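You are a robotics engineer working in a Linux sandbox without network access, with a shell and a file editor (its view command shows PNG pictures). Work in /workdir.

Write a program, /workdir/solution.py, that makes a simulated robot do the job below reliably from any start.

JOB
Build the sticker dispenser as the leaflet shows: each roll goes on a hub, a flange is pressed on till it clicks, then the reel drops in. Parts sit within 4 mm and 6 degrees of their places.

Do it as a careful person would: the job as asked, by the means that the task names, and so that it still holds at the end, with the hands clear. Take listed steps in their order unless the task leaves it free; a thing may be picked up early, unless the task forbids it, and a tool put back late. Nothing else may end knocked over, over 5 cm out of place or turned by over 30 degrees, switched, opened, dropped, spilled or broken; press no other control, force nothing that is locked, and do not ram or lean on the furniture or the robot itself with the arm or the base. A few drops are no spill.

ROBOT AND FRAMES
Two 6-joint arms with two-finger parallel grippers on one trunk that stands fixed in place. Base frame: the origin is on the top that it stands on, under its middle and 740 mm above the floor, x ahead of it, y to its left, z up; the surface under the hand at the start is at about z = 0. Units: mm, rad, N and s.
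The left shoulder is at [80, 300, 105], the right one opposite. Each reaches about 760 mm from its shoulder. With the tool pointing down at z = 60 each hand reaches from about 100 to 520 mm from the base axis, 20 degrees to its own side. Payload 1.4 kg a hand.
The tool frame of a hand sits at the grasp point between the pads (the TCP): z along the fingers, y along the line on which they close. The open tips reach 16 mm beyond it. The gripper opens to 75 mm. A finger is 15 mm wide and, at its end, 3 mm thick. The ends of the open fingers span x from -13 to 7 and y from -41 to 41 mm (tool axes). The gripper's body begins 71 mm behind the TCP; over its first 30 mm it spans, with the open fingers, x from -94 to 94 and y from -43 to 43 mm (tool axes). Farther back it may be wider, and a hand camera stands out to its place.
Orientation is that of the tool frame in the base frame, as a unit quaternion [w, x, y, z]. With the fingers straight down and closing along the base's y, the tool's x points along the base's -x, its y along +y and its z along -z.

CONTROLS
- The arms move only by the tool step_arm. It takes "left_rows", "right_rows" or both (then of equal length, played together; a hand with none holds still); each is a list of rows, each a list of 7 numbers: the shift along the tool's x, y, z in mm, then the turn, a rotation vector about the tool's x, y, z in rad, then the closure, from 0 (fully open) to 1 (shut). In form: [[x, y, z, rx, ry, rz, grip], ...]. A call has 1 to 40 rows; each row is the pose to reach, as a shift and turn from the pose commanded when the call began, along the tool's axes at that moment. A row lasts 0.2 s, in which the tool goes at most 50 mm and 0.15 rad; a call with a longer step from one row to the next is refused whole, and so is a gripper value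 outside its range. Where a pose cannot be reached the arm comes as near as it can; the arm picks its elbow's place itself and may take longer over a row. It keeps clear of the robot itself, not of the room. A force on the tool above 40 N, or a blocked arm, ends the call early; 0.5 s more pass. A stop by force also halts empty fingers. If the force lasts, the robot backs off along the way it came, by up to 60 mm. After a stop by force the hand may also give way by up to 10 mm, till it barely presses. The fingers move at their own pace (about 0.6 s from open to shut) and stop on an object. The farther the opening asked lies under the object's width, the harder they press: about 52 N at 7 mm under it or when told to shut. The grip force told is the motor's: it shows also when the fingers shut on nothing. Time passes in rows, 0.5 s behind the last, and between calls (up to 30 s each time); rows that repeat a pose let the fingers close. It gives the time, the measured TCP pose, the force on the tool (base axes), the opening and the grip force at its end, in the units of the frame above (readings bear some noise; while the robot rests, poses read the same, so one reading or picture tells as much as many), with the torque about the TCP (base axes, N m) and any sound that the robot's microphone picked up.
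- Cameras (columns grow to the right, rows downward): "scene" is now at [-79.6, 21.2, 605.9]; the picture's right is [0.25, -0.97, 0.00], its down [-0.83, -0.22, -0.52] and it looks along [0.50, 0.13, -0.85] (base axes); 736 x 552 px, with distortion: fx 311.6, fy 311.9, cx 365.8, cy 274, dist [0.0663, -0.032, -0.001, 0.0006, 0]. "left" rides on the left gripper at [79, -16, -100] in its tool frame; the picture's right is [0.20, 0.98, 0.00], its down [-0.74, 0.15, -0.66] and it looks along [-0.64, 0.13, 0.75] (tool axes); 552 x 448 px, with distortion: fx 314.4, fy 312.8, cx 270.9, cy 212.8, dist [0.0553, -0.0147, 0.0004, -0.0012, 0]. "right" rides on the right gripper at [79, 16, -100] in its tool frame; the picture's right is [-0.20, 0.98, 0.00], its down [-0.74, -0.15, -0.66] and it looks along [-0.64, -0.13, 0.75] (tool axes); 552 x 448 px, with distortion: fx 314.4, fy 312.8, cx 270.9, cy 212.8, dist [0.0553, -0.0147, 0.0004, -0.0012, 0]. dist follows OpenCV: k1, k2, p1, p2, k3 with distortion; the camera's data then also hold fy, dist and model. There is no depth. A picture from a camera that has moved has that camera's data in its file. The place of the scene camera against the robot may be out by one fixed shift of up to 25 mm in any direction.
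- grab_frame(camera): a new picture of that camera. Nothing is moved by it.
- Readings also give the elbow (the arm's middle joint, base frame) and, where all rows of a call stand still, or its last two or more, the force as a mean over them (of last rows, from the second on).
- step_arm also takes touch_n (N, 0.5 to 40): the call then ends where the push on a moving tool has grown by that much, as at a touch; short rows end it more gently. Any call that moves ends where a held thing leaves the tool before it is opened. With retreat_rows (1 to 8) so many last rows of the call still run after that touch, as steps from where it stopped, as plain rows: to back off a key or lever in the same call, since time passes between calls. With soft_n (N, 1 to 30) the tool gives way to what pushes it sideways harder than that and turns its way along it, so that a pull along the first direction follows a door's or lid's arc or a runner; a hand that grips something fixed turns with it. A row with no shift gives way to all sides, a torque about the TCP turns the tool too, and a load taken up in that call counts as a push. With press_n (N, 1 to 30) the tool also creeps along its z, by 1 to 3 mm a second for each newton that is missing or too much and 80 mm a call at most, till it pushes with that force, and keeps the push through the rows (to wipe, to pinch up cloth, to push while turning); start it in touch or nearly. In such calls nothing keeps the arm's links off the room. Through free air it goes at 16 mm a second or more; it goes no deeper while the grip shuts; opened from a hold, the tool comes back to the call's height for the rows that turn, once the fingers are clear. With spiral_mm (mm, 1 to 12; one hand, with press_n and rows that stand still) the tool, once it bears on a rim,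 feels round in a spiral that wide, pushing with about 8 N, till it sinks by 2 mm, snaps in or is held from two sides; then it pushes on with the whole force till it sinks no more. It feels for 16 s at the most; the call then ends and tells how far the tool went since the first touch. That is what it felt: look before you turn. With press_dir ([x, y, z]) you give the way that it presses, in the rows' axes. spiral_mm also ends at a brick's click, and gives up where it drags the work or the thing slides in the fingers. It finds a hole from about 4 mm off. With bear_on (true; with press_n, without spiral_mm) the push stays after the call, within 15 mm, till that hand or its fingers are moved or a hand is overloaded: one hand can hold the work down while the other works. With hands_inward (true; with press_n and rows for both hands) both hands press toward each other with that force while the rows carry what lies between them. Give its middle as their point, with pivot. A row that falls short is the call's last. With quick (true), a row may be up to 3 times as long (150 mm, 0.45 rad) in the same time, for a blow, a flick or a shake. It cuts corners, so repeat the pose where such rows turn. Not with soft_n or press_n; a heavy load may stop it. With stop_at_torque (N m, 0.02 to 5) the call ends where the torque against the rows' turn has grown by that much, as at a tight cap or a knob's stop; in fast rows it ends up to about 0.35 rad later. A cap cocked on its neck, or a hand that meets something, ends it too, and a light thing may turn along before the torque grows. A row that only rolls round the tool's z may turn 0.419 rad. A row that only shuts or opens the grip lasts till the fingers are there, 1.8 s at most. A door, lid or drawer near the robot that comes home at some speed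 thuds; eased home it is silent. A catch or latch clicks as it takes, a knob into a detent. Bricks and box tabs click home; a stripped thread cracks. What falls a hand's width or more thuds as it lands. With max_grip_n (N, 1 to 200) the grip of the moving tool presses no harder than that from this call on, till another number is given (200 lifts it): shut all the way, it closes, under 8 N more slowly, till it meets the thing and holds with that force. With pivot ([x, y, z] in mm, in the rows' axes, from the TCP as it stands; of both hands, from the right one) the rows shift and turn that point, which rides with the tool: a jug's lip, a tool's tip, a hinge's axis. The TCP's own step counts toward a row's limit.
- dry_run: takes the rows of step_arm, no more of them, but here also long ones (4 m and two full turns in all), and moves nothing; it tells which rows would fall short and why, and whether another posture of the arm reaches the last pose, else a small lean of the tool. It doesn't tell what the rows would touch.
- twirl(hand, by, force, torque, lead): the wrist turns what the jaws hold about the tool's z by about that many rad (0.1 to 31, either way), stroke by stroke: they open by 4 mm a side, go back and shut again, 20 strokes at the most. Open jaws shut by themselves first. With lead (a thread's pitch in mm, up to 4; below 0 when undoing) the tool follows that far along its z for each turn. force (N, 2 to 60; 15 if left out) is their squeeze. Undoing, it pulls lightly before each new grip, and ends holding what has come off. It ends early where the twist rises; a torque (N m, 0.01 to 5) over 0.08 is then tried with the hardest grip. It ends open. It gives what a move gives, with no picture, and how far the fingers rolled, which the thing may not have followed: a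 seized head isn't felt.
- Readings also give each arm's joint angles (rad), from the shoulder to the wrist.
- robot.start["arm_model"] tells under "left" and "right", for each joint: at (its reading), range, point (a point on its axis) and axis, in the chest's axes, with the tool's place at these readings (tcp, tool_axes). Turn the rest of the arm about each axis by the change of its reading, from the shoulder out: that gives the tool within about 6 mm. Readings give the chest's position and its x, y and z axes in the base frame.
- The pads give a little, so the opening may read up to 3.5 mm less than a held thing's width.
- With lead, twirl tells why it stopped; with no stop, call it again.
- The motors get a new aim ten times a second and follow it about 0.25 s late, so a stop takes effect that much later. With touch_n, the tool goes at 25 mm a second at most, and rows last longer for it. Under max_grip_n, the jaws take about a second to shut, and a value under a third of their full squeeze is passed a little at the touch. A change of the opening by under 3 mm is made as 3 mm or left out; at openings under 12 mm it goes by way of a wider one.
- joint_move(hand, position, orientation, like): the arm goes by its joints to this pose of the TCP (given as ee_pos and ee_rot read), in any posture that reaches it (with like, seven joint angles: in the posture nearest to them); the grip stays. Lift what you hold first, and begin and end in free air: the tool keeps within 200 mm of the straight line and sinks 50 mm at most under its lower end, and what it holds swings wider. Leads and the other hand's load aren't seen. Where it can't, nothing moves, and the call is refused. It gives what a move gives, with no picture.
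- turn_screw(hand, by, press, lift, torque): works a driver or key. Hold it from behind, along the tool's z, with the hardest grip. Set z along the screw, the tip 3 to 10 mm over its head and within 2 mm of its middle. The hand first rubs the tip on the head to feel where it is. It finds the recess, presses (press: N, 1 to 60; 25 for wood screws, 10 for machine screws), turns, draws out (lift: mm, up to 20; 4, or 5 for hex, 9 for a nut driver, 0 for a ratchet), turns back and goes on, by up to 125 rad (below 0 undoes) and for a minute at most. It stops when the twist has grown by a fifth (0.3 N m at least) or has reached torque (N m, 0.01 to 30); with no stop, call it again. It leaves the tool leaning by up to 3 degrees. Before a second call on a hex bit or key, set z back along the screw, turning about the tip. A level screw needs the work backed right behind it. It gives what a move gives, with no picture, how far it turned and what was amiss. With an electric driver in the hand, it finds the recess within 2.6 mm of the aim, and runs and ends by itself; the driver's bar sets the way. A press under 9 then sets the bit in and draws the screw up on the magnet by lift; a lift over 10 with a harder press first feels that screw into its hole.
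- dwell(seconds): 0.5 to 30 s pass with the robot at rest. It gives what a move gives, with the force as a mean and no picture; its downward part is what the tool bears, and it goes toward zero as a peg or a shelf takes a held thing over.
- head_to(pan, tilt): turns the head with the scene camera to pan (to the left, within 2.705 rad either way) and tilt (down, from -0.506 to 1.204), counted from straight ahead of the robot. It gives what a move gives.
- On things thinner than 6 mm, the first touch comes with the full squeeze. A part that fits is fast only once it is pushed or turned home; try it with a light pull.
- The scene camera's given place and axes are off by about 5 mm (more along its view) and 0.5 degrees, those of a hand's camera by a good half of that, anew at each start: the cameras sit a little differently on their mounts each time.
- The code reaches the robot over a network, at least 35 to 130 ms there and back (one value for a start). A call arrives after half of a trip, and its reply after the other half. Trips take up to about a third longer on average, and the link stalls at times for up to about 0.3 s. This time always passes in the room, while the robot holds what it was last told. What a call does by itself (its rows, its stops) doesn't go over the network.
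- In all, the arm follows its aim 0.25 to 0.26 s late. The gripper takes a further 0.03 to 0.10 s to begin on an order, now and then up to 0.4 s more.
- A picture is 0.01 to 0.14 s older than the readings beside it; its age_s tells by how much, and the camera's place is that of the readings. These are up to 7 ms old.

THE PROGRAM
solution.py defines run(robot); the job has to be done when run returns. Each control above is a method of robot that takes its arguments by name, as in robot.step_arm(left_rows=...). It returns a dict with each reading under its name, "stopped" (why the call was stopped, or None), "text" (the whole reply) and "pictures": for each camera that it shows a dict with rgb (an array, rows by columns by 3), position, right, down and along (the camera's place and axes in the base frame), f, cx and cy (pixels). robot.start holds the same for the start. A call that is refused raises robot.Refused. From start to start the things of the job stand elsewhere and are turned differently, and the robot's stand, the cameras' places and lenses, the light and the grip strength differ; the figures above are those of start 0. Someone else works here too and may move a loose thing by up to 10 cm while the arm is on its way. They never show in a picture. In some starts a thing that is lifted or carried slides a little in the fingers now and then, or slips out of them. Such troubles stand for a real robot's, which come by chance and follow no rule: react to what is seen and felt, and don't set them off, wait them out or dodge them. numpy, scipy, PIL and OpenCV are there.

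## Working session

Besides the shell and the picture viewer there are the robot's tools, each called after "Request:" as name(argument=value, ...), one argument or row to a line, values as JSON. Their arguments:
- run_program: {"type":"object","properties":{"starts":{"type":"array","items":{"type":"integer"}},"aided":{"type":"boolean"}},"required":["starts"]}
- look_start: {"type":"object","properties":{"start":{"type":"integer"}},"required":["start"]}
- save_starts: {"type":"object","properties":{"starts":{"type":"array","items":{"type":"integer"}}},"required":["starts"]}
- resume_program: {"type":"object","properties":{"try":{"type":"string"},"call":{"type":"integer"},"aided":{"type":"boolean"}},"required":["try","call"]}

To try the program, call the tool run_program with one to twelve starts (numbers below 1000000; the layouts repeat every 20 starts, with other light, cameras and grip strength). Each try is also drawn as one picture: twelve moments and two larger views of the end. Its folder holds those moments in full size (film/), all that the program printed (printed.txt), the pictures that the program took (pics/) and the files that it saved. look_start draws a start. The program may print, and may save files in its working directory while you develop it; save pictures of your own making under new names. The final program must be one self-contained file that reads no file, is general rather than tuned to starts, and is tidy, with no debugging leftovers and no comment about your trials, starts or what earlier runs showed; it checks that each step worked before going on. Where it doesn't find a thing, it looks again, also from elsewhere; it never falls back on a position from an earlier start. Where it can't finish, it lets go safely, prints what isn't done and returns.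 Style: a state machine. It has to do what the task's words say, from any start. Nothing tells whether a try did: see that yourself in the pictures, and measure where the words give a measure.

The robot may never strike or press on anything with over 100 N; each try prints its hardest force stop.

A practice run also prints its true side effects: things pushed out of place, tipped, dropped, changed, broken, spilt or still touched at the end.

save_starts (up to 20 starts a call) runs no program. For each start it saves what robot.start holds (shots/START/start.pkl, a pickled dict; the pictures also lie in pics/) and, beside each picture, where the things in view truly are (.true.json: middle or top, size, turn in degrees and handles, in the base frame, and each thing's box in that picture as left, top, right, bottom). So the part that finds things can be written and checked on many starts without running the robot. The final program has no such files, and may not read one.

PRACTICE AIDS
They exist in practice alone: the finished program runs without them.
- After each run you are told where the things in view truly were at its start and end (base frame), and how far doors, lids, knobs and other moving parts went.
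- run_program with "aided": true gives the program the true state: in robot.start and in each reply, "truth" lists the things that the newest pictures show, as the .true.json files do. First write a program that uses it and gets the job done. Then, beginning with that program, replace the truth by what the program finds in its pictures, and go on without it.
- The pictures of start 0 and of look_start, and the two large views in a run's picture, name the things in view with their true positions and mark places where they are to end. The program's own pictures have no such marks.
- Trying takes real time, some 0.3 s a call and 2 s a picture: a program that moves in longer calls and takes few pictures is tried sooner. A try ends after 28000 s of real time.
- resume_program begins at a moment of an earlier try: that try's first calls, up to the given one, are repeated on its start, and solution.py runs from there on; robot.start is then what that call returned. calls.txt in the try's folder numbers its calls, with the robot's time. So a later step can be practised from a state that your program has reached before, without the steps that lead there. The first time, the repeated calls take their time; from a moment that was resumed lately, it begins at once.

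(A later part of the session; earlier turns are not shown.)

```bash
cd /workdir && cat src/70_hands.py src/55_seats.py
```

```text
# ---------------------------------------------------------------- taking and leaving parts

GENTLE, FIRM = 25, 200
PADS = 7 * EZ
# Where a part is aimed, in turn: mm along and across the camera's line of sight from its seat's middle.
AIMS = [(-0.4, 0), (-1.7, 0), (0.9, 0), (-0.4, 1.3), (-0.4, -1.3), (-3, 0), (2.2, 0), (-0.4, 0)]


class Hands:
    """The moves by which an arm takes a part and leaves it elsewhere."""

    def __init__(self, room, eyes, arms):
        self.room, self.eyes, self.arms = room, eyes, arms
        self.in_vain = defaultdict(list)

    def obstacles(self, *without):
        return [body for body in members(self.room.bodies) if body not in members(without)]

    def source(self, part, T=None):
        """The station at which a part is taken; it is lifted till it is free of what is around it."""
        twin, others = part.twin(T), self.obstacles(part)
        points = surface([twin])
        free = (rise for rise in (24, 32, 44, 60, 76) if distance(others, points + EZ * rise, 10).min() > 7)
        return Station(self.room, part, twin.T, next(free, 32), others, taking=True)

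    def target(self, part, seat):
        """The station at which a part is left on a seat."""
        T, rise = shifted(seat.T, EZ * seat.fall), seat.depth + 12 - seat.fall
        way = np.vstack([surface([part.twin(T)]) + EZ * up for up in np.linspace(0, rise, 4)])
        blocked = distance(self.obstacles(part, seat.holder, self.room.board), way, 3).min() < 1
        return Station(self.room, part, T, rise, self.obstacles(part), taking=False, blocked=blocked)

    def moved(self, arm, stopped):
        """Raises Trouble if the last move lost the load or was stopped."""
        if arm.load and arm.gap < arm.width - 4:
            raise Trouble('the %s has slipped in the fingers' % arm.load.kind)
        if stopped:
            raise Trouble('the %s arm was stopped: %s' % (arm.name, stopped))

    def travel(self, arm, q):
        """Moves an arm through free air, with the other one out of the way."""
        for other in self.arms:
            if other is not arm and q is not PARKED:
                self.park(other)
        corners = route(self.room, arm, arm.q, q, self.obstacles() + self.room.posts)
        if corners is None:
            raise Trouble('there is no free way for the %s arm' % arm.name)
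        note('travel', arm.name, len(corners))  #D
        self.moved(arm, corners and arm.drive(corners, 28 if arm.load else 40))
        if not arm.anchored:
            arm.anchor()
        if np.linalg.norm(arm.miss(arm.pose_at(q), PADS)[:3]) > 30:
            raise Trouble('the %s arm is held back' % arm.name)

    def park(self, arm):
        if abs(arm.q - PARKED).max() > 0.1:
            self.travel(arm, PARKED)

    def get_clear(self, arm):
        """Opens an empty hand that is among the parts and draws it back."""
        if arm.T[2, 3] < 130:
            arm.set_gap(min(max(arm.gap + 9, (1 - arm.closure) * OPEN), OPEN), max_grip_n=FIRM)
            arm.glide(arm.T @ pose((0, 0, -25)), 6)

    def back_off(self, arm):
        """Raises a laden hand that is among the parts, and looks how the load sits in it."""
        arm.width = arm.gap
        if arm.load.twin(arm.T @ arm.load.T).lowest() < 110:
            arm.glide(shifted(arm.T, EZ * 25), 5)
        self.eyes.look(arm)

    def look_at(self, marks, arms, own=(), used=()):
        """Looks at some points from above with the hand that sees them best. Returns the camera's place."""
        views = [(*viewpoint(self.room, arm, np.atleast_2d(marks), own, used), arm) for arm in arms]
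        q, _, arm = min(views, key=lambda entry: entry[1])
        if q is not None:
            arm.closure = arm.closure if arm.load else 0.0
            self.travel(arm, q)
            self.eyes.look(arm)
        return (arm.T @ arm.mount)[:3, 3]

    def inspect(self, part, arms):
        """Looks at a part, from elsewhere than the times when that did not settle where it is.

        A part that no look bears out counts as missing.
        """
        marks = carry(part.T, part.shape.points[::len(part.shape.points) // 25])
        self.in_vain[part].append(self.look_at(marks, arms, [part], self.in_vain[part]))
        if part.inspected or len(self.in_vain[part]) > 3:
            del self.in_vain[part]
            if not part.inspected and part in self.room.placed:
                self.room.lose(part)

    # -------- taking

    def approach(self, leg, part):
        """Brings the open fingers round a part. Returns False if it is not as the leg was planned for."""
        arm, planned = leg.arm, part.T
        relative = inverse(planned) @ leg.take.T
        arm.closure = 1 - leg.take.opening / OPEN
        self.travel(arm, arm.joints(leg.take.hover))
        for back in (Stance.BACK, 22, 22):
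            seen = part in self.eyes.look(arm)
            change = twist_to(planned, part.T, part.centre)
            if not seen or np.linalg.norm(change[:3]) > 5 or np.linalg.norm(change[3:]) > 8 * DEG:
                part.inspected = seen
                return False
            goal = part.T @ relative
            miss = arm.miss(goal @ pose((0, 0, -back)), EZ * TIP)
            note('take miss', back, miss[:3], miss[3:] / DEG)  #D
            if np.linalg.norm(miss[:3] @ goal[:3, :2]) < 2.5:
                break
            self.moved(arm, arm.glide(goal @ pose((0, 0, -22))))
        self.moved(arm, arm.glide(goal @ pose((0, 0, -5)), 7) or arm.glide(goal, 2))
        arm.settle(goal, PADS, within=1.3, tries=3)
        note('at grasp', arm.miss(goal, PADS)[:3])  #D
        arm.grasp = leg.grasp.as_held(inverse(relative))
        return True

    def grip(self, arm, part):
        """Shuts the fingers and hands the part over from the room's model to the arm."""
        arm.set_gap(0, max_grip_n=GENTLE if arm.grasp.width == 54 else FIRM)
        note('gap', arm.gap, arm.grasp.width, arm.reply[arm.name + '_grip_force'])  #D
        if not -5 < arm.gap - arm.grasp.width < 3:
            part.inspected = False
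            raise Trouble('the %s was not gripped' % part.kind)
        slide = twist_to(arm.grasp.T, inverse(arm.T) @ part.T, PADS) * [1, 0, 1, 0, 1, 0]
        part.move(nudged(arm.grasp.T, slide, PADS))
        for body in part.group:
            body.held, body.level, body.snug, body.cov = True, False, False, spread(0.6, 0.7)
        part.cov = spread((1.2, 0.4, 1.2), (0.8, 3, 0.8))
        self.room.placed.remove(part)
        arm.load, arm.width, arm.heard = part, arm.gap, set()

    def lift(self, arm, rise):
        self.moved(arm, arm.glide(shifted(arm.T, EZ * rise), 6))
        return self.eyes.look(arm)

    # -------- leaving

    def goal(self, arm, seat, up):
        """The tool's pose at which the load is so far above its seat."""
        T = seat.nearest(arm.load, arm.T @ arm.load.T)
        return shifted(T, seat.holder.axis * up) @ inverse(arm.load.T)

    def height(self, arm, seat):
        """How far the load's tip is above its seat."""
        return -arm.miss(self.goal(arm, seat, 0), carry(arm.load.T, seat.tip))[:3] @ seat.holder.axis

    def stance(self, arm, seat):
        """The stance in which the load, as it is held now, is left on a seat."""
        return self.target(arm.load, seat).stance(arm, arm.grasp.as_held(arm.load.T))

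    def bring(self, arm, seat, stance):
        """Carries the load to above its seat. Returns False if things there are not as planned for."""
        over = arm.joints(shifted(stance.T, EZ * (seat.depth + 12 - seat.fall)))
        higher = over - SHOULDER * 0.08
        self.travel(arm, higher if abs(arm.q - over).max() > 0.15 else over)
        self.eyes.look(arm)
        if not self.room.is_sure_of(seat.holder):
            return False
        T = seat.nearest(arm.load, stance.T @ arm.load.T)
        change = twist_to(stance.T, shifted(T, EZ * seat.fall) @ inverse(arm.load.T), stance.T[:3, 3])
        note('bring', change[:3], change[3:] / DEG)  #D
        if np.linalg.norm(change[:3]) > 6 or np.linalg.norm(change[3:]) > 8 * DEG:
            return False
        self.moved(arm, arm.glide(shifted(T, EZ * (seat.depth + 7)) @ inverse(arm.load.T), 10))
        self.eyes.look(arm)
        return True

    def align(self, arm, seat, aside):
        """Holds the load just above the mouth of its seat, correcting by pictures till it is in line."""
        for _ in range(4):
            tip, goal = carry(arm.load.T, seat.tip), shifted(self.goal(arm, seat, seat.depth + 3), aside)
            arm.settle(goal, tip, within=seat.play + 0.6, tries=3)
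            before = arm.miss(goal, tip)  #D
            self.moved(arm, None)
            self.eyes.look(arm)
            if not self.room.is_sure_of(seat.holder):
                raise Trouble('the %s is no longer where it was' % seat.holder.kind)
            miss = arm.miss(shifted(self.goal(arm, seat, seat.depth + 3), aside), tip)
            note('align', before[:3], '->', miss[:3], miss[3:] / DEG)  #D
            if np.linalg.norm(miss * [1, 1, 0.3, 20, 20, 20]) < seat.play + 0.8:
                break

    def insert(self, arm, seat):
        """Lowers the load into its seat. Returns whether it went in.

        Where it catches on the mouth, it is lifted and aimed anew: against the drift of the last
        descent or, if that ended where it was meant to, at the next spot around the seat's middle.
        """
        sight = unit((arm.T @ arm.mount)[:3, 2] * [1, 1, 0])
        spots = [along * sight + across * np.cross(EZ, sight) for along, across in AIMS]
        inside, drift = max(seat.depth - 6, seat.fall), np.zeros(3)
        for attempt in range(len(spots)):
            self.align(arm, seat, spots[0] - drift)
            self.moved(arm, arm.glide(shifted(self.goal(arm, seat, inside), spots[0] - drift), 1.5))
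            self.eyes.look(arm)
            off = -arm.miss(shifted(self.goal(arm, seat, 0), spots[0]), carry(arm.load.T, seat.tip))[:3] * [1, 1, 0]
            note('entered', attempt, self.height(arm, seat), 'of', seat.depth, arm.force, 'spot', spots[0], 'off', off)  #D
            if self.height(arm, seat) < inside + 3:
                break
            self.moved(arm, arm.glide(self.goal(arm, seat, seat.depth + 4), 5))
            drift = np.clip(drift + 0.5 * off, -2, 2)
            if np.linalg.norm(off) < 0.9:
                spots.pop(0)
        else:
            return False
        if inside > seat.fall:
            self.moved(arm, arm.glide(self.goal(arm, seat, seat.fall - 0.5), 4))
            note('seated', self.height(arm, seat), arm.force)  #D
        return True

    def move_over_free_place(self, arm):
        """Takes a load that may hang anyhow to above the nearest free place that is in reach."""
        arm.width, here = arm.gap, arm.T[:3, 3]
        for spot in sorted(free_spots(self.room, arm.load), key=lambda spot: np.linalg.norm(spot - here)):
            above, below = (arm.joints(pose((*spot[:2], z), arm.T[:3, :3])) for z in (max(here[2], 150), 70))
            if awkwardness(above) + awkwardness(below) < np.inf:
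                self.moved(arm, arm.glide(shifted(arm.T, EZ * max(150 - here[2], 0)), 6))
                return self.travel(arm, above)

    def press(self, arm, seat):
        """Pushes the load home, harder and harder, till it clicks."""
        point = carry(arm.load.T, seat.tip)
        for force in (9, 16, 21, 25, 28, 31, 34, 37, 40):
            goal = self.goal(arm, seat, self.height(arm, seat))
            arm.lean_against(goal, 0.5)
            stopped = arm.push(goal, point, -force * seat.holder.axis)
            miss = arm.miss(goal, point)  #D
            note('press', force, stopped, self.height(arm, seat), arm.force, miss[:3], miss[3:] / DEG)  #D
            if arm.clicked or stopped:
                break
        arm.sag = np.zeros(6)
        arm.glide(self.goal(arm, seat, 0), 5)

    def let_go(self, arm):
        """Opens the fingers and draws them back. The load goes back into the room's model."""
        self.room.placed.append(arm.forget_load())
        arm.set_gap(min(arm.grasp.width + 9, OPEN), max_grip_n=FIRM)
        self.moved(arm, arm.glide(arm.T @ pose((0, 0, -Stance.BACK)), 7))
# ---------------------------------------------------------------- where the parts belong

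class Seat:
    """A place for a part: a pose on a holder, which it enters straight from above by depth.

    tip is the point of the part that has to meet the holder's mouth, and play how nearly.
    """

    def __init__(self, holder, relative, depth=0.0, tip=(0, 0, 0), play=2.0, fall=0.0, cost=0.0):
        self.holder, self.relative, self.depth, self.tip = holder, relative, depth, np.array(tip, float)
        self.play, self.fall, self.cost = play, fall, cost

    @property
    def T(self):
        return self.holder.T @ self.relative

    def nearest(self, part, T):
        """The seated pose of a part that is nearest to a pose of it."""
        seated = self.T @ symmetries(part.kind)
        seated = seated[np.einsum('nij,ij->n', seated[:, :3, :3], T[:3, :3]).argmax()]
        if part.kind == 'cheek':
            return seated
        return pose(seated[:3, 3], swing(T[:3, 2], seated[:3, 2]) @ T[:3, :3])

    def offset(self, part):
        """By how many mm and degrees a part is off this seat."""
        twist = twist_to(self.nearest(part, part.T), part.T, part.centre)
        return np.linalg.norm(twist[:3]), np.linalg.norm(twist[3:]) / DEG

    def holds(self, part, mm=3.5, degrees=5.5):
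        return all(np.array(self.offset(part)) < (mm, degrees))

    def let_go_higher(self, fall):
        seat = copy(self)
        seat.fall, seat.cost = fall, self.cost + 0.3 * fall
        return seat


def cheek_seats(base):
    return [Seat(base, pose((s * SLOT, 0, SLOT_FLOOR)), depth=PLATE - SLOT_FLOOR, play=0.5) for s in (-1, 1)]


def block_seats(board):
    return [Seat(board, pose((*xy, BLOCK_TOP - 10)), depth=10, play=0.5) for xy in BLOCKS]


def roll_seat(hub):
    return Seat(hub, pose((0, 0, ROLL_SEAT)), depth=HUB_LENGTH - ROLL_SEAT, play=1.2)


def flange_seat(hub):
    return Seat(hub, pose((0, 0, FLANGE_SEAT)), depth=HUB_LENGTH - FLANGE_SEAT, play=0.4)


def reel_seat(base, colour):
    s = {'yellow': -1, 'red': 1}[colour]
    return Seat(base, pose((3 * s, 18, 64.8), turn(EY * s * np.pi / 2)), depth=24, tip=(0, 0, 44), play=0.6)


def bar_seat(base):
    return Seat(base, pose((0, -30, 39.5), turn(EY * np.pi / 2)), depth=16, play=1.0)


def seats_for(room, part):
    """The seats on other parts that are ready for a part."""
    bases, hubs = room.parts('base'), room.parts('hub')
    if part.kind in ('yellow', 'red'):
        return [roll_seat(hub) for hub in hubs if not hub.riders]
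    if part.kind == 'flange':
        return [flange_seat(hub) for hub in hubs if len(hub.riders) == 1]
    if part.kind == 'hub':
        return [reel_seat(base, part.riders[0].kind) for base in bases if len(part.riders) == 2]
    if part.kind == 'bar':
        return [bar_seat(base) for base in bases if len(base.riders) >= 2]
    return [seat for base in bases for seat in cheek_seats(base) if part.kind == 'cheek']


def rests(room, part, attitude=None):
    """Where a part can be put down for a while, the safest first: as it stays put, or else in a given attitude."""
    lying = (110.5, 92, 90)[len(part.riders)]
    tilts, headings = {'hub': ((38.2, lying), 8), 'cheek': ((0,), 8), 'bar': ((90,), 4)}.get(part.kind, ((0,), 1))
    attitudes, headings = ([turn(EY * tilt * DEG) for tilt in tilts], headings) if attitude is None else ([attitude], 8)
    seats = []
    for spot, (rank, R), k in product(free_spots(room, part), enumerate(attitudes), range(headings)):
        twin = room.resting(part, turn(EZ * k * 2 * np.pi / headings) @ R, spot)
        seats.append(Seat(room.board, inverse(room.board.T) @ twin.T, cost=2 + rank))
    return seats
```

```bash
cd /workdir && cat dev/n.sh dev/r.sh; for s in 27 36; do echo == $s; dev/n.sh 026_start$s 170 | tail -42; done
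```

```text
#!/bin/bash
# n.sh RUN: the main lines of the notes
grep -v "  look\|travel\|overview\|align\|take miss\|== \(decide\|plan\|take\|bring\|insert\|release\|press\)\|at grasp\|\] bring" $(ls -d /workdir/runs/$1* | head -1)/notes.txt | cut -c1-${2:-150}
#!/bin/bash
# r.sh RUN A B [width]: notes of calls A..B
awk -v a=$2 -v b=$3 '{n=substr($1,2)+0; if(n>=a&&n<=b) print}' $(ls -d /workdir/runs/$1* | head -1)/notes.txt | grep -v "travel\|== \(decide\|plan\|take\)" | cut -c1-${4:-150} | head -70
== 27
[249 370s] gap 18.9 20 52.4
[260 381s] entered 0 16.16 of 22.0 [ 0.4 -0.6 -0.4] spot [-0.4 -0.1  0. ] off [0.3 0.3 0. ]
[261 383s] seated 0.9 [-0.1  0.3  3.5]
[262 384s] press 9 None 0.13 [-1.2  0.1  5.9] [0.3 0.1 0.8] [-0.  -0.2 -0. ]
[263 386s] press 16 None -0.66 [ 0.   0.2 12.5] [0.1 0.4 0.8] [-0.  -0.2 -0.1]
[264 387s] press 21 None -1.18 [-1.9  0.6 15.6] [0.7 0.4 0.5] [-0.  -0.   0.1]
[265 388s] press 25 None -2.18 [-1.3 -0.8 21. ] [ 1.1 -0.3  1. ] [ 0.  -0.1 -0.1]
[266 389s] press 28 None -3.64 [-1.3 -0.2 24.7] [2.  0.1 1.5] [-0.  -0.4 -0. ]
[267 390s] press 31 None -6.3 [-0.3 -2.2 25.3] [ 3.4 -0.7  2.7] [ 0.2 -1.  -0. ]
[268 391s] REPLY step_arm None heard: snap
[268 391s] press 34 None -7.61 [ 0.9 -0.1 27.9] [ 3.1 -0.5  1.3] [ 0.1 -0.9  0. ]
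[272 397s] == verify (485/640)
[272 397s] left flange False False true [204.4  85.1  73.5] err [ 0.5 -0.7 -0.7]
[273 397s] PLAN the red reel | hub [348.3 308.   55. ] left lean 54 cost 7.58 to [397.5 101.8  73.7] base
[281 411s] gap 52.7 54 24.9
[293 433s] entered 0 17.41 of 24 [ 0.  -0.8  0.6] spot [-0.   0.4  0. ] off [1.8 1.2 0. ]
[294 436s] seated -0.12 [ 2.6 -0.8  1.3]
[297 439s] == verify (563/726)
[299 443s] left hub True True [1.3 0.7] true [48.6 18.3 64.5] err [ 0.8 -0.7 -0.3]
[300 443s] PLAN the bar | bar [267.  123.   22.9] left lean 75 cost 14.45 to [444.4  94.6  48.4] base
[306 455s] gap 10.7 11 52.0
[317 469s] entered 0 7.96 of 16 [ 2.4 -1.3  0.2] spot [-0.   0.4  0. ] off [-0.6  0.9  0. ]
[318 470s] seated 7.86 [-2.1  1.3 -0.9]
[321 473s] == verify (599/770)
[321 473s] left bar True False [7.3 3. ] true [ -0.4 -30.1  39.5] err [-4.2 -1.1 -6.2]
[322 473s] TROUBLE no way is found
[322 473s] == recover (600/782)
[331 507s] == check (622/816)
[331 507s] == verify (622/816)
[331 507s] Traceback (most recent call last):
  File "solution.py", line 2561, in run
    job.run()
    ~~~~~~~^^
  File "solution.py", line 2183, in run
    self.state = getattr(self, self.state)()
                 ~~~~~~~~~~~~~~~~~~~~~~~~~^^
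  File "solution.py", line 2382, in verify
    for arms in ([self.current.arm], self.arms):
                  ^^^^^^^^^^^^^^^^
AttributeError: 'NoneType' object has no attribute 'arm'

[331 507s] END real 622/816
== 36
[200 349s] PLAN the hub for the red roll | hub [ 355.2 -438.7   53. ] right lean -12 cost 3.85 to [331.6 -33.6  11. ] board
[210 369s] gap 22.8 24 56.8
[220 384s] entered 0 3.36 of 10 [-0.3  0.2  0.8] spot [-0.3 -0.2  0. ] off [-0.1 -0.4  0. ]
[221 385s] seated -0.59 [-0.7  0.8  1. ]
[224 388s] == verify (420/553)
[224 388s] left hub True True true [-184.   -40.    45.5] err [ 0.6  0.2 -0.6]
[225 388s] PLAN the red roll | red [361.4 140.5  25.4] left lean -24 cost 5.3 to [331.6 -33.9  33. ] hub
[235 408s] gap 52.8 54 21.2
[244 423s] entered 0 57.43 of 66.0 [ 1.6 -1.7  2.4] spot [-0.3  0.2  0. ] off [-1.4  2.   0. ]
[245 428s] seated -0.93 [ 1.5 -1.2  3.5]
[248 432s] == verify (465/606)
[248 432s] left red True True [0.8 1. ] true [-185.   -40.    44.5] err [-0.4  0.2 -0.5]
[249 432s] PLAN the flange on the red roll | flange [241.4  77.   14.7] left lean -18 cost 8.03 to [331.1 -33.3  77. ] hub
[256 442s] gap 19.0 20 57.2
[267 456s] entered 0 16.2 of 22.0 [ 0.9 -1.8  1.2] spot [-0.3  0.2  0. ] off [ 0.2 -0.7  0. ]
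[268 458s] seated 0.91 [ 2.4 -2.9  2. ]
[269 461s] press 9 None -0.44 [-0.5  0.3  6.3] [-0.  -0.4  1.4] [-0.3 -0.   0.1]
[270 462s] press 16 None -1.09 [ 2.2 -2.7 16. ] [-0.6 -1.4  0.7] [-0.1 -0.  -0. ]
[271 464s] press 21 None -2.71 [ 0.7 -0.8 18.8] [ 0.4 -0.9  1.6] [-0.3 -0.1  0. ]
[272 465s] press 25 None -4.13 [-0.4  0.7 22.5] [ 1.2 -1.9  1.4] [-0.5 -0.2 -0. ]
[273 467s] REPLY step_arm None heard: snap
[273 467s] press 28 None -7.36 [ 0.   0.9 27. ] [ 1.6 -3.1  3.2] [-0.8 -0.5 -0.1]
[277 474s] == verify (529/677)
[277 474s] left flange False False true [-186.   -40.    73.5] err [-0.5  0.5 -0.6]
[278 474s] PLAN the red reel | hub [331.1 -33.2  55. ] right lean 54 cost 8.09 to [ 389.3 -221.8   73.7] base
[287 498s] gap 52.8 54 22.9
[299 518s] entered 0 16.76 of 24 [ 1.  -1.   1.1] spot [-0.1 -0.4  0. ] off [-1.3 -0.8  0. ]
[300 521s] seated -0.65 [-0.3  0.4  2. ]
[303 524s] == verify (604/761)
[305 529s] left hub True True [0.5 0.4] true [48.  18.  64.5] err [ 0.5 -0.  -0. ]
[306 529s] PLAN the bar | bar [ 237.  -214.3   25.5] right lean 90 cost 9.25 to [ 341.8 -218.9   48.4] base
[309 534s] TROUBLE no way is found
[309 534s] == recover (612/776)
[318 558s] PLAN the bar | bar [ 239.5 -214.5   19.1] right lean 90 cost 9.93 to [ 341.1 -218.5   48.5] base
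[322 573s] TROUBLE no way is found
[322 573s] == recover (635/810)
[331 593s] PLAN the bar | bar [ 240.4 -218.4   16.2] right lean 90 cost 12.39 to [ 341.1 -218.8   48.4] base
[334 602s] TROUBLE no way is found
[334 602s] == recover (657/840)
[343 626s] TROUBLE no way is found
[343 626s] == recover (675/863)
[350 656s] END real 692/883
```

```bash
cd /workdir && cat src/50_planner.py
```

```text
# ---------------------------------------------------------------- grasps

class Grasp:
    """A part's pose in the tool frame: one of its points between the pads, its top leaning towards the camera."""

    def __init__(self, point, lean, width, spin=0, depth=7.0, cost=0.0):
        R = turn(-EY * lean * DEG) @ DOWN @ turn(EZ * spin * DEG)
        self.T, self.lean, self.width, self.cost = pose(EZ * depth - R @ point, R), lean, width, cost

    def as_held(self, T):
        grasp = copy(self)
        grasp.T = T
        return grasp


def roll_grasps():
    return [Grasp((0, 0, 21), lean, 54) for lean in range(-84, 85, 12)]


GRASPS = {
    'yellow': roll_grasps(), 'red': roll_grasps(),
    'hub': [Grasp((0, 0, 52), lean, 24) for lean in range(-120, 121, 12)],
    'spool': [Grasp((0, 0, 78), lean, 10, depth=9) for lean in range(-48, 49, 12)],
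    'reel': [Grasp((0, 0, 36.5), lean, 54, cost=max(54 - lean, 0) / 5) for lean in (42, 48, 54, 60, 66)]
    + [Grasp((0, 0, 43), lean, 54) for lean in (-110, -90, -70, 78, 90, 102, 114, 126)],
    'flange': [Grasp((0, 0, 3.2), lean, 20, depth=TIP + 5.5 * np.tan(abs(lean) * DEG), cost=abs(lean + 6) / 25)
               for lean in (-18, -12, -6, 0, 8)],
    'bar': [Grasp((0, 0, at), lean, 11, depth=depth, cost=at / 40 + depth / 4)
            for at, depth in ((30, 5), (47, 5), (30, 9.5), (47, 9.5)) for lean in (60, 75, 90, 105, 120)],
    'cheek': [Grasp((0, 2, 57), lean, 10, spin) for lean in range(-48, 49, 12) for spin in (90, -90)]
    + [Grasp((0, 34.3, 64), lean, 21, spin, depth=13, cost=2) for lean in (-50, -42, 42, 50) for spin in (0, 180)],
}


def grasps_for(part):
    return GRASPS[(part.kind, 'spool', 'reel')[len(part.riders)]]


@lru_cache(maxsize=None)
def symmetries(kind):
    """The poses in which a part looks as it does in its own frame."""
    if kind == 'cheek':
        return np.eye(4)[None]
    spins = [yawed((0, 0, 0), a) for a in np.arange(24) * 15 * DEG]
    flip = pose(2 * SHAPES[kind].middle, turn(EX * np.pi))
    return np.array(spins + [T @ flip for T in spins if kind in ('yellow', 'red', 'bar')])


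# ---------------------------------------------------------------- planning

def surface(bodies):
    """Points all over some bodies."""
    return np.vstack([carry(body.T, body.shape.edges(eye)[0][k::9])
                      for body in members(bodies) for k, eye in ((0, 999 * EX), (4, 999 * EY))])


def spread_over(poses, points):
    return (points @ poses[:, :3, :3].transpose(0, 2, 1) + poses[:, None, :3, 3]).reshape(-1, 3)


def clearance(obstacles, poses, points, radii, far=20.0):
    """How near some balls on the tool come to the obstacles or the table, at each of the tool's poses."""
    points, radii = spread_over(poses, points), np.tile(radii, len(poses))
    room = np.minimum(distance(obstacles, points, far + radii), points[:, 2]) - radii
    return room.reshape(len(poses), -1).min(1)


def awkwardness(q):
    """The cost of working at these joint angles; endless where they leave no room to correct."""
    room, cramped = slack(q), 30 - elbow_room(q)
    cost = 12 * np.maximum(0.25 - room, 0) + 0.15 * q[..., 5] ** 2 + 0.3 * (q[..., 4] - np.pi / 2) ** 2
    return np.where((room > 0.05) & (cramped < 22), cost + 0.2 * np.maximum(cramped, 0), np.inf)


class Stance:
    """A tool pose T at which a part is taken or left. The empty hand comes and goes along its fingers."""

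    BACK = 36.0

    def __init__(self, T, cost, opening):
        self.T, self.cost, self.opening = T, cost, opening

    @property
    def hover(self):
        return self.T @ pose((0, 0, -self.BACK))


class Station:
    """A pose of a part, from or to which it goes straight up or down by rise, among some obstacles."""

    def __init__(self, room, part, T, rise, obstacles, taking, blocked=False):
        self.room, self.part, self.rise, self.taking, self.blocked = room, part.twin(T), rise, taking, blocked
        self.obstacles = [body for body in obstacles + room.posts
                          if np.linalg.norm(body.centre - self.part.centre) < body.shape.radius + 380]
        self.known = {}

    def options(self, arm, grasp):
        """The tool's poses for a grasp, the cheapest for the arm first, and the best stance if known."""
        if (arm, grasp) not in self.known:
            poses = self.part.T @ symmetries(self.part.kind) @ inverse(grasp.T)
            ways = np.array([poses, poses @ pose((0, 0, -Stance.BACK)), pose((0, 0, self.rise)) @ poses])
            cost = awkwardness(arm.joints(ways)).max(0) + 1.2 * (1 + poses[:, 2, 2])
            cost += (1.5 if self.taking else 4) * np.maximum(poses[:, 2, :3] @ arm.mount[:3, 2] + 0.5, 0)
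            points, radii = hand_cloud(arm.name, grasp.width)
            cost[((poses[:, 2, :3] @ points.T + poses[:, 2, 3:] - radii).min(1) < 1) | self.blocked] = np.inf
            order = np.argsort(cost)
            self.known[arm, grasp] = [poses[order], cost[order], None]
        return self.known[arm, grasp]

    def bound(self, arm, grasp):
        _, costs, best = self.options(arm, grasp)
        return best.cost if best else costs[0]

    def stance(self, arm, grasp):
        entry = self.options(arm, grasp)
        if entry[2] is None:
            best = Stance(None, np.inf, 0)
            for T, cost in zip(*entry[:2]):
                if cost >= best.cost - 0.1:
                    break
                for spare, extra in ((20, 0), (11, 1)) if self.taking else ((9, 0),):
                    opening = min(grasp.width + spare, OPEN)
                    total = cost + extra
                    total += self.crowding(arm, T, grasp.width, opening) if total < best.cost else np.inf
                    best = Stance(T, total, opening) if total < best.cost else best
            entry[2] = best
        return entry[2]

    def is_open(self, arms):
        """Whether any hand can work here at all."""
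        return any(self.stance(*pair).cost < np.inf for pair in product(arms, grasps_for(self.part)))

    def crowding(self, arm, T, width, opening):
        """The cost of how near the hand comes to other things on its ways in and out."""
        empty = np.array([T @ pose((0, 0, -back)) for back in (0, 10, 22, Stance.BACK)])
        laden = np.array([shifted(T, EZ * up) for up in np.linspace(0, self.rise, 4)])
        opened, closed = hand_cloud(arm.name, opening), hand_cloud(arm.name, width)
        room = clearance(self.obstacles, empty, *opened).min()
        if room > 1:
            room = min(room, clearance(self.obstacles, laden, *closed).min())
        if room <= 1 or clearance(self.part.group, empty, *opened, far=3).min() < -0.5:
            return np.inf
        cloth = (self.room.over_clutter(carry(T, opened[0])) - opened[1]).min()
        return 8 / room + 0.05 * max(-cloth, 0)


class Leg:
    """One arm takes a part with one grasp and leaves it elsewhere."""

    def __init__(self, arm, grasp, take, leave):
        self.arm, self.grasp, self.take = arm, grasp, take
        self.cost = 3 + grasp.cost + arm.mishaps[grasp] + take.cost + leave.cost


def best_leg(arms, grasps, start, end, limit=np.inf):
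    """The cheapest leg between two stations, or None if there is none under the limit."""
    def bound(pair):
        first, second = (start, end) if len(start.known) > len(end.known) else (end, start)
        cost = 3 + pair[1].cost + first.bound(*pair)
        return cost + second.bound(*pair) if cost < limit else np.inf
    best = None
    for pair in sorted(product(arms, grasps), key=bound):
        if bound(pair) < limit - 0.3 and end.stance(*pair) and bound(pair) < limit - 0.3:
            leg = Leg(*pair, start.stance(*pair), end.stance(*pair))
            if leg.cost < limit:
                best, limit = leg, leg.cost
    return best


def way_clearance(room, arm, path, obstacles):
    """For each set of joint angles, how near the arm and its load come to anything."""
    points, radii = hand_cloud(arm.name, round(arm.gap))
    if arm.load:
        load = surface([arm.load])
        points, radii = np.vstack([points, load]), np.r_[radii, np.zeros(len(load))]
    poses = np.array([arm.pose_at(q) for q in path])
    links = np.array([skeleton(arm.side, q)[0][2:] for q in path]).reshape(-1, 3)
    cloth = (room.over_clutter(spread_over(poses, points)).reshape(len(path), -1) - radii).min(1)
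    return np.min([clearance(obstacles, poses, points, radii, far=30), np.maximum(cloth + 20, 12),
                   distance(obstacles, links, 80).reshape(len(path), -1).min(1) - 45], axis=0)


def route(room, arm, start, goal, obstacles):
    """Joint angles that lead from start to goal with room to spare, or None.

    The arm rises by its shoulder, swings over and comes down again; it may fold up on the way.
    """
    ends = way_clearance(room, arm, [start, goal], obstacles)
    tips = np.array([arm.pose_at(q)[:3, 3] for q in (start, goal)])
    checked = {}

    def spare(a, b):
        key = a.tobytes() + b.tobytes()
        if key not in checked:
            path = np.linspace(a, b, 3 + int(span(arm.side, a, b) / 14))
            away = np.linalg.norm(np.array([arm.pose_at(q)[:3, 3] for q in path])[:, None] - tips, axis=2)
            wanted = np.minimum(25, (ends - 2 + 0.25 * away).min(1))
            barred = slack(path[1:]).min() < -0.03 or elbow_room(path[1:]).min() < -5
            checked[key] = (way_clearance(room, arm, path, obstacles) - wanted).min() - 99 * barred
        return checked[key]

    rises = sorted(product((0, 0.12, 0.25, 0.42, 0.65), repeat=2), key=sum)
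    best = (-9, None)
    for folded, (a, b) in product((False, True), rises):
        corners = [start, start - SHOULDER * a, goal - SHOULDER * b, goal]
        if folded:
            corners[2:2] = [np.r_[q[0], FOLDED[1:4], q[4:]] for q in (start, goal)]
        corners = [start] + [q for last, q in zip(corners, corners[1:]) if abs(q - last).max() > 1e-6]
        least = 0.0
        for p, q in zip(corners, corners[1:]):
            least = min(least, spare(p, q)) if least > best[0] else least
        if least > best[0]:
            best = (least, corners[1:])
        if least == 0:
            break
    return best[1]


def hidden_share(eye, marks, bodies):
    """The share of some points that bodies hide from an eye."""
    far, rays = np.linalg.norm(marks - eye, axis=1), unit(marks - eye)
    hits = [body.shape.cast(carry(inverse(body.T), eye), rays @ body.T[:3, :3])[0] for body in bodies]
    return np.mean(np.min(hits, axis=0) < far - 4)


def viewpoint(room, arm, marks, own, used):
    """Joint angles at which the hand's camera sees some points best from well above, and their cost.

    The points are those of the own bodies. Places from which the camera has looked before are avoided.
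    """
    point, obstacles = marks.mean(0), members(room.bodies) + room.posts
    heading = np.arctan2(*(point - foot_of(arm.side))[1::-1])
    poses, costs = [], []
    for away, tilt, off, roll in product((215, 260, 330), range(-15, 50, 15), (20, 32), (0, -35, 35, -70, 70)):
        R = tilted(point, heading, tilt * DEG)[:3, :3] @ turn(EZ * roll * DEG)
        ray = R @ [-np.sin(off * DEG), 0.15 * arm.side * np.sin(off * DEG), np.cos(off * DEG)]
        T = pose(point - away * ray - R @ arm.mount[:3, 3], R)
        seen = carry(inverse(T @ arm.mount), marks)
        cut = (abs(seen[:, :2]) > seen[:, 2:] * (0.78, 0.62)).any(1).mean()
        stale = sum(np.linalg.norm(point - away * ray - eye) < 70 for eye in used)
        poses.append(T)
        costs.append(away / 60 + 3 * abs(ray[2] + 0.8) + 5 * cut + 2 * stale + 99 * (T[2, 3] < 135))
    angles = arm.joints(np.array(poses))
    costs, best = np.array(costs) + awkwardness(angles), (None, 50)
    for k in np.argsort(costs)[:50]:
        if costs[k] < best[1]:
            hand = [body.twin(poses[k] @ body.T) for body in [gripper_body(arm.name, arm.gap if arm.load else OPEN), arm.load] if body]
            screens = [body for body in obstacles if body not in members(own)] + members(hand)
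            cost = costs[k] + 5 * hidden_share((poses[k] @ arm.mount)[:3, 3], marks, screens)
            if cost < best[1] and way_clearance(room, arm, [angles[k]], obstacles)[0] > 22:
                best = (angles[k], cost)
    return best


def free_spots(room, part, count=8):
    """Level places on the board or in front of it, well apart, with room for a part."""
    points = carry(room.board.T, list(product((-200, -85, -50, -15, 20, 55, 85), range(-285, 286, 15), [0])))
    points[:, 2] = room.floor(points)
    others = [body for body in members(room.placed) if body not in part.group]
    holders = carry(room.board.T, [(*xy, 0) for xy in BLOCKS + STANDS + [(BAR_REST[0], y) for y in (-70, 70)]])
    free = np.min([distance(others, points + EZ * 8, 110), distance(room.posts, points, 170) - 60,
                   np.linalg.norm(points[:, None] - holders, axis=2).min(1) - 24], axis=0)
    free[(room.over_clutter(points) < 0) | (points[:, 0] < 130)] = 0
    spots = []
    while len(spots) < count and free.max() > 0.6 * part.shape.radius + 16:
        spots.append(points[free.argmax()])
        free[np.linalg.norm(points - spots[-1], axis=1) < 75] = 0
    return spots


FOLDED = joint_angles(1, tilted((340, 300, 235), 0, 28 * DEG))
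PARKED = np.r_[-1.35, FOLDED[1:]]
```

```bash
cd /workdir && dev/n.sh 026_start36 170 | grep -n "TROUBLE\|PLAN" | head -20; grep -n "TROUBLE" runs/026_start36/notes.txt | head -3; cat src/45_arm.py
```

```text
3:[24 55s] PLAN cheek 1 | cheek [ 436.2 -419.    48.5] right lean -24 cost 5.52 to [ 371.4 -131.7   14.9] base
9:[52 91s] PLAN cheek 2 | cheek [436.5 -17.9  48.6] left lean -24 cost 12.64 to [336.6  51.4   9. ] board
14:[73 126s] PLAN cheek 2 | cheek [336.2  52.2  48.1] right lean -24 cost 4.62 to [ 371.1 -305.3   14.9] base
21:[96 165s] PLAN the yellow roll | yellow [ 419.7 -557.2   29.9] right lean -24 cost 5.06 to [331.4 -33.5  33. ] hub
27:[120 207s] PLAN the flange on the yellow roll | flange [ 208.8 -422.3   13.8] right lean -12 cost 7.34 to [331.4 -33.6  77. ] hub
37:[149 251s] PLAN the yellow reel | hub [331.5 -33.8  55. ] left lean 54 cost 8.01 to [ 389.9 -215.5   73.7] base
38:[157 273s] TROUBLE the left hand does not get to its place
40:[163 289s] PLAN the yellow reel | hub [331.6 -33.7  55. ] left lean 54 cost 8.54 to [ 389.7 -215.6   73.7] base
47:[200 349s] PLAN the hub for the red roll | hub [ 355.2 -438.7   53. ] right lean -12 cost 3.85 to [331.6 -33.6  11. ] board
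53:[225 388s] PLAN the red roll | red [361.4 140.5  25.4] left lean -24 cost 5.3 to [331.6 -33.9  33. ] hub
59:[249 432s] PLAN the flange on the red roll | flange [241.4  77.   14.7] left lean -18 cost 8.03 to [331.1 -33.3  77. ] hub
71:[278 474s] PLAN the red reel | hub [331.1 -33.2  55. ] right lean 54 cost 8.09 to [ 389.3 -221.8   73.7] base
77:[306 529s] PLAN the bar | bar [ 237.  -214.3   25.5] right lean 90 cost 9.25 to [ 341.8 -218.9   48.4] base
78:[309 534s] TROUBLE no way is found
80:[318 558s] PLAN the bar | bar [ 239.5 -214.5   19.1] right lean 90 cost 9.93 to [ 341.1 -218.5   48.5] base
81:[322 573s] TROUBLE no way is found
83:[331 593s] PLAN the bar | bar [ 240.4 -218.4   16.2] right lean 90 cost 12.39 to [ 341.1 -218.8   48.4] base
84:[334 602s] TROUBLE no way is found
86:[343 626s] TROUBLE no way is found
181:[157 273s] TROUBLE the left hand does not get to its place
350:[309 534s] TROUBLE no way is found
370:[322 573s] TROUBLE no way is found
# ---------------------------------------------------------------- the arms

class Trouble(Exception):
    """A step did not work. The state machine looks at the room again and goes on from there."""


class Arm:
    """One arm: its readings, what the pictures have taught about its errors, and its moves.

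    error holds six joint offsets, a shift of the whole arm, a shift of the camera on the tool,
    and a twist that stands for play and flex and fades as the arm moves on.
    """

    FLEETING = np.r_[0.6, 0.6, 0.6, np.full(3, 0.2 * DEG)] ** 2
    LAG = np.array([0.25, 0.42, 0.45, 0.38, 0.25, 0.25]) * DEG
    STIFFNESS = np.array([80, 90, 90, 15, 12, 12]) * 1e3

    def __init__(self, robot, name):
        self.robot, self.name, self.side = robot, name, SIDE[name]
        self.error, self.cov, self.q, self.heard = np.zeros(18), np.zeros((18, 18)), None, set()
        self.read(robot.start)
        self.aim, self.anchored, self.sag, self.closure = self.q, False, np.zeros(6), 0.0
        self.load, self.grasp, self.width, self.mishaps = None, None, 0.0, Counter()
        self.given = inverse(skeleton(self.side, self.q)[1]) @ View(robot.start['pictures'][name]).T
        self.mount, self.mounts = self.given, []
        # The joints' offsets turn the hand by degrees, but in the middle of its range shift it little.
        usual = joint_angles(self.side, tilted((390, 300 * self.side, 90), 0, 0))
        mix = np.eye(18)
        mix[6:9, :6] = -self.sensitivity(usual, np.eye(4))[:3, :6]
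        sizes = np.r_[np.array([1, 1, 1.2, 2.6, 2.2, 2.8]) * DEG, 10, 10, 5, 3.5, 2, 4, np.sqrt(self.FLEETING)]
        self.cov = mix @ np.diag(sizes ** 2) @ mix.T

    def read(self, reply):
        q = np.array(reply[self.name + '_joint angles'])[[0, 1, 3, 4, 5, 6]]
        if self.q is not None and abs(q - self.q).max() > 0.002:
            keep = np.r_[np.ones(12), np.full(6, 0.9 * np.exp(-abs(q - self.q).max() / 0.2))]
            self.error *= keep
            self.cov = self.cov * np.outer(keep, keep) + np.diag((1 - keep ** 2) * np.r_[np.zeros(12), self.FLEETING])
        self.q, self.gap, self.reply = q, reply[self.name + '_finger_gap'], reply
        self.force = np.array(reply[self.name + '_force'])
        self.heard.update(sound for sound in ('snap', 'click', 'pop') if sound in reply.get('text', ''))

    @property
    def clicked(self):
        return bool(self.heard & {'snap', 'click'})

    def carrier(self, q, error):
        """The pose that a tool would have on which the camera sat as given."""
        T = skeleton(self.side, q + error[:6])[1] @ pose(error[9:12])
        return nudged(T, error[12:] + np.r_[error[6:9], 0, 0, 0], T[:3, 3])

    def sensitivity(self, q, mount):
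        """The twist of a thing on the tool for each error."""
        T = self.carrier(q, self.error) @ mount
        return np.array([twist_to(T, self.carrier(q, self.error + 1e-4 * e) @ mount, T[:3, 3]) for e in np.eye(18)]).T * 1e4

    def pose_at(self, q):
        return self.carrier(q, self.error) @ self.given @ inverse(self.mount)

    @property
    def T(self):
        """Where the tool truly is."""
        return self.pose_at(self.q)

    def joints(self, T):
        """The readings at which the tool is truly at T (any number of poses)."""
        T = T @ self.mount @ inverse(self.given)
        T[..., :3, :3] = turn(-self.error[15:]) @ T[..., :3, :3]
        T[..., :3, 3] -= self.error[6:9] + self.error[12:15] + T[..., :3, :3] @ self.error[9:12]
        return joint_angles(self.side, T) - self.error[:6]

    def picture(self):
        """A picture from this hand, placed by the readings."""
        view = View(self.robot.grab_frame(camera=self.name)['pictures'][self.name])
        gripper = gripper_body(self.name, self.gap)
        if self.gap > 70 and len(self.mounts) < 9:
            self.find_fingers(view, gripper)
        H = self.sensitivity(self.q, self.given)
        view.T, view.mount, view.cov = self.T @ self.mount, self.mount, H @ self.cov @ H.T
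        for _, _, corners in gripper.shape.hulls:
            view.hide(carry(inverse(self.mount), corners))
        view.load = [gripper] + [self.load] * bool(self.load)
        return view

    def find_fingers(self, view, gripper):
        """Learns from the fingers' edges how the camera sits on the tool."""
        view.mount, gripper.cov = self.given, spread((3.5, 2, 4), 0.3)
        match = fit(view, gripper, [], reach=(5, 3, 2))
        if match.edges > 0.35:
            self.mounts.append(twist_to(np.eye(4), match.T, gripper.centre))
            self.mount = inverse(nudged(np.eye(4), np.median(self.mounts, 0), gripper.centre)) @ self.given

    def learn(self, before, view, cov):
        """Takes in that the camera was found at view.T, with this covariance, rather than at before."""
        gain = self.cov @ self.sensitivity(self.q, self.given).T @ np.linalg.inv(view.cov)
        self.error += gain @ twist_to(before, view.T, before[:3, 3])
        self.cov = self.cov - gain @ (view.cov - cov) @ gain.T
        self.cov = (self.cov + self.cov.T) / 2 + np.diag(np.r_[np.full(6, 0.01 * DEG), np.full(12, 0.0)] ** 2)

    # -------- moves

    def anchor(self):
        """Gives the arm a command in absolute terms, from which later rows are counted."""
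        q = np.clip(self.q, LOW + 0.02, HIGH - 0.02)
        T = skeleton(self.side, q)[1]
        try:
            self.read(self.robot.joint_move(hand=self.name, position=T[:3, 3].tolist(), like=np.insert(q, 2, 0).tolist(),
                                            orientation=np.roll(Rotation.from_matrix(T[:3, :3]).as_quat(), 1).tolist()))
            self.anchored = True
        except self.robot.Refused:
            self.anchored = False
        self.aim = q

    def play(self, path, **options):
        """Commands joint angles, a row for each. Returns why the arm was stopped, or None."""
        for k in range(0, len(path), 40):
            back = inverse(skeleton(self.side, self.aim)[1])
            steps = [back @ skeleton(self.side, q)[1] for q in path[k:k + 40]]
            rows = [[*T[:3, 3].tolist(), *turn_vector(T[:3, :3]).tolist(), self.closure] for T in steps]
            self.read(self.robot.step_arm(**{self.name + '_rows': rows}, **options))
            self.aim = path[k:k + 40][-1]
            if self.reply['stopped'] or 'out of reach' in self.reply['text']:
                self.aim, self.anchored, self.sag = self.q, False, np.zeros(6)
            if self.reply['stopped']:
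                return self.reply['stopped']
        return None

    def drive(self, corners, pace=30.0):
        """Goes through joint angles in rows of pace mm, leading each joint by its friction's lag."""
        path, last, moved = [], self.aim, corners[0] - self.q
        lead = self.LAG * (np.tanh(moved / (0.12 * DEG)) + np.tanh(moved / (1.5 * DEG))) / 2
        self.sag = self.sag * np.exp(-abs(corners[-1] - self.q).max() / 0.5)
        for before, q in zip(corners[:1] + corners, corners):
            lead = np.clip(lead + 0.6 * (q - before), -self.LAG, self.LAG)
            path += self.rows(last, q + lead + self.sag, pace)
            last = path[-1]
        return self.play(path)

    def rows(self, start, end, pace):
        return list(np.clip(np.linspace(start, end, 2 + int(span(self.side, start, end) / pace))[1:], LOW + 0.003, HIGH - 0.003))

    def line(self, goal, start=None):
        """Joint angles along the straight way of the tool to a pose."""
        start = self.T if start is None else start
        twist = twist_to(start, goal, start[:3, 3])
        count = 1 + int(np.linalg.norm(twist[:3]) / 6 + np.linalg.norm(twist[3:]) / 0.06)
        path = self.joints(np.array([nudged(start, twist * (k + 1) / count, start[:3, 3]) for k in range(count)]))
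        if slack(path).min() < -0.03:
            raise Trouble('a move is out of reach')
        return list(path)

    def glide(self, goal, pace=10.0):
        return self.drive(self.line(goal), pace)

    def push(self, goal, point, force):
        """Aims so far beyond a pose that a point on the tool pushes there with a force."""
        q = self.joints(goal)
        give = self.sensitivity(q, pose(point))[:3, :6].T @ force / self.STIFFNESS
        return self.play(self.rows(self.aim, q + give + self.sag, 4))

    def lean_against(self, goal, gain):
        """Learns from what is left of the way to a pose how far the joints sag."""
        self.sag = np.clip(self.sag + gain * np.nan_to_num(self.joints(goal) - self.q), -1.5 * DEG, 1.5 * DEG)

    def miss(self, goal, point):
        """The shift of a point on the tool (given in its frame) and the turn that are left to a pose."""
        return twist_to(self.T, goal, carry(self.T, point))

    def settle(self, goal, point, within=1.0, tries=4):
        """Corrects by the readings till a point on the tool is where it belongs."""
        for _ in range(tries):
            if np.linalg.norm(self.miss(goal, point) * [1, 1, 0.8, 30, 30, 30]) < within:
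                return
            if self.glide(goal) or np.linalg.norm(self.miss(goal, point)[:3]) > 9:
                raise Trouble('the %s hand does not get to its place' % self.name)
            self.lean_against(goal, 0.3)

    def lower_load(self):
        """Goes straight down, as far as the arm reaches, till the load touches something."""
        drop = self.load.twin(self.T @ self.load.T).lowest() + 5
        path = self.joints(np.array([shifted(self.T, -EZ * down) for down in np.arange(0, max(drop, 1), 5)]))
        self.play(self.rows(self.aim, self.q, 10) + [q for q in path if slack(q) > 0], touch_n=12)

    def forget_load(self):
        """Returns the load, with its pose given in the room again."""
        part, self.load = self.load, None
        part.move(self.T @ part.T)
        for body in part.group:
            body.held = False
        part.cov, part.inspected = spread(1.5, 2), False
        return part

    def set_gap(self, gap, **options):
        self.closure = float(np.clip(1 - gap / OPEN, 0, 1))
        return self.play([self.aim] * 2, **options)


def span(side, a, b):
    """The length of the way between two sets of joint angles; turns count by what a row allows."""
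    poses = [skeleton(side, a + (b - a) * f)[1] for f in np.linspace(0, 1, 2 + int(abs(b - a).max() / 0.25))]
    steps = np.array([twist_to(A, B, A[:3, 3]) for A, B in zip(poses, poses[1:])])
    return max(np.linalg.norm(steps[:, :3], axis=1).max(), 310 * np.linalg.norm(steps[:, 3:], axis=1).max()) * len(steps)
```

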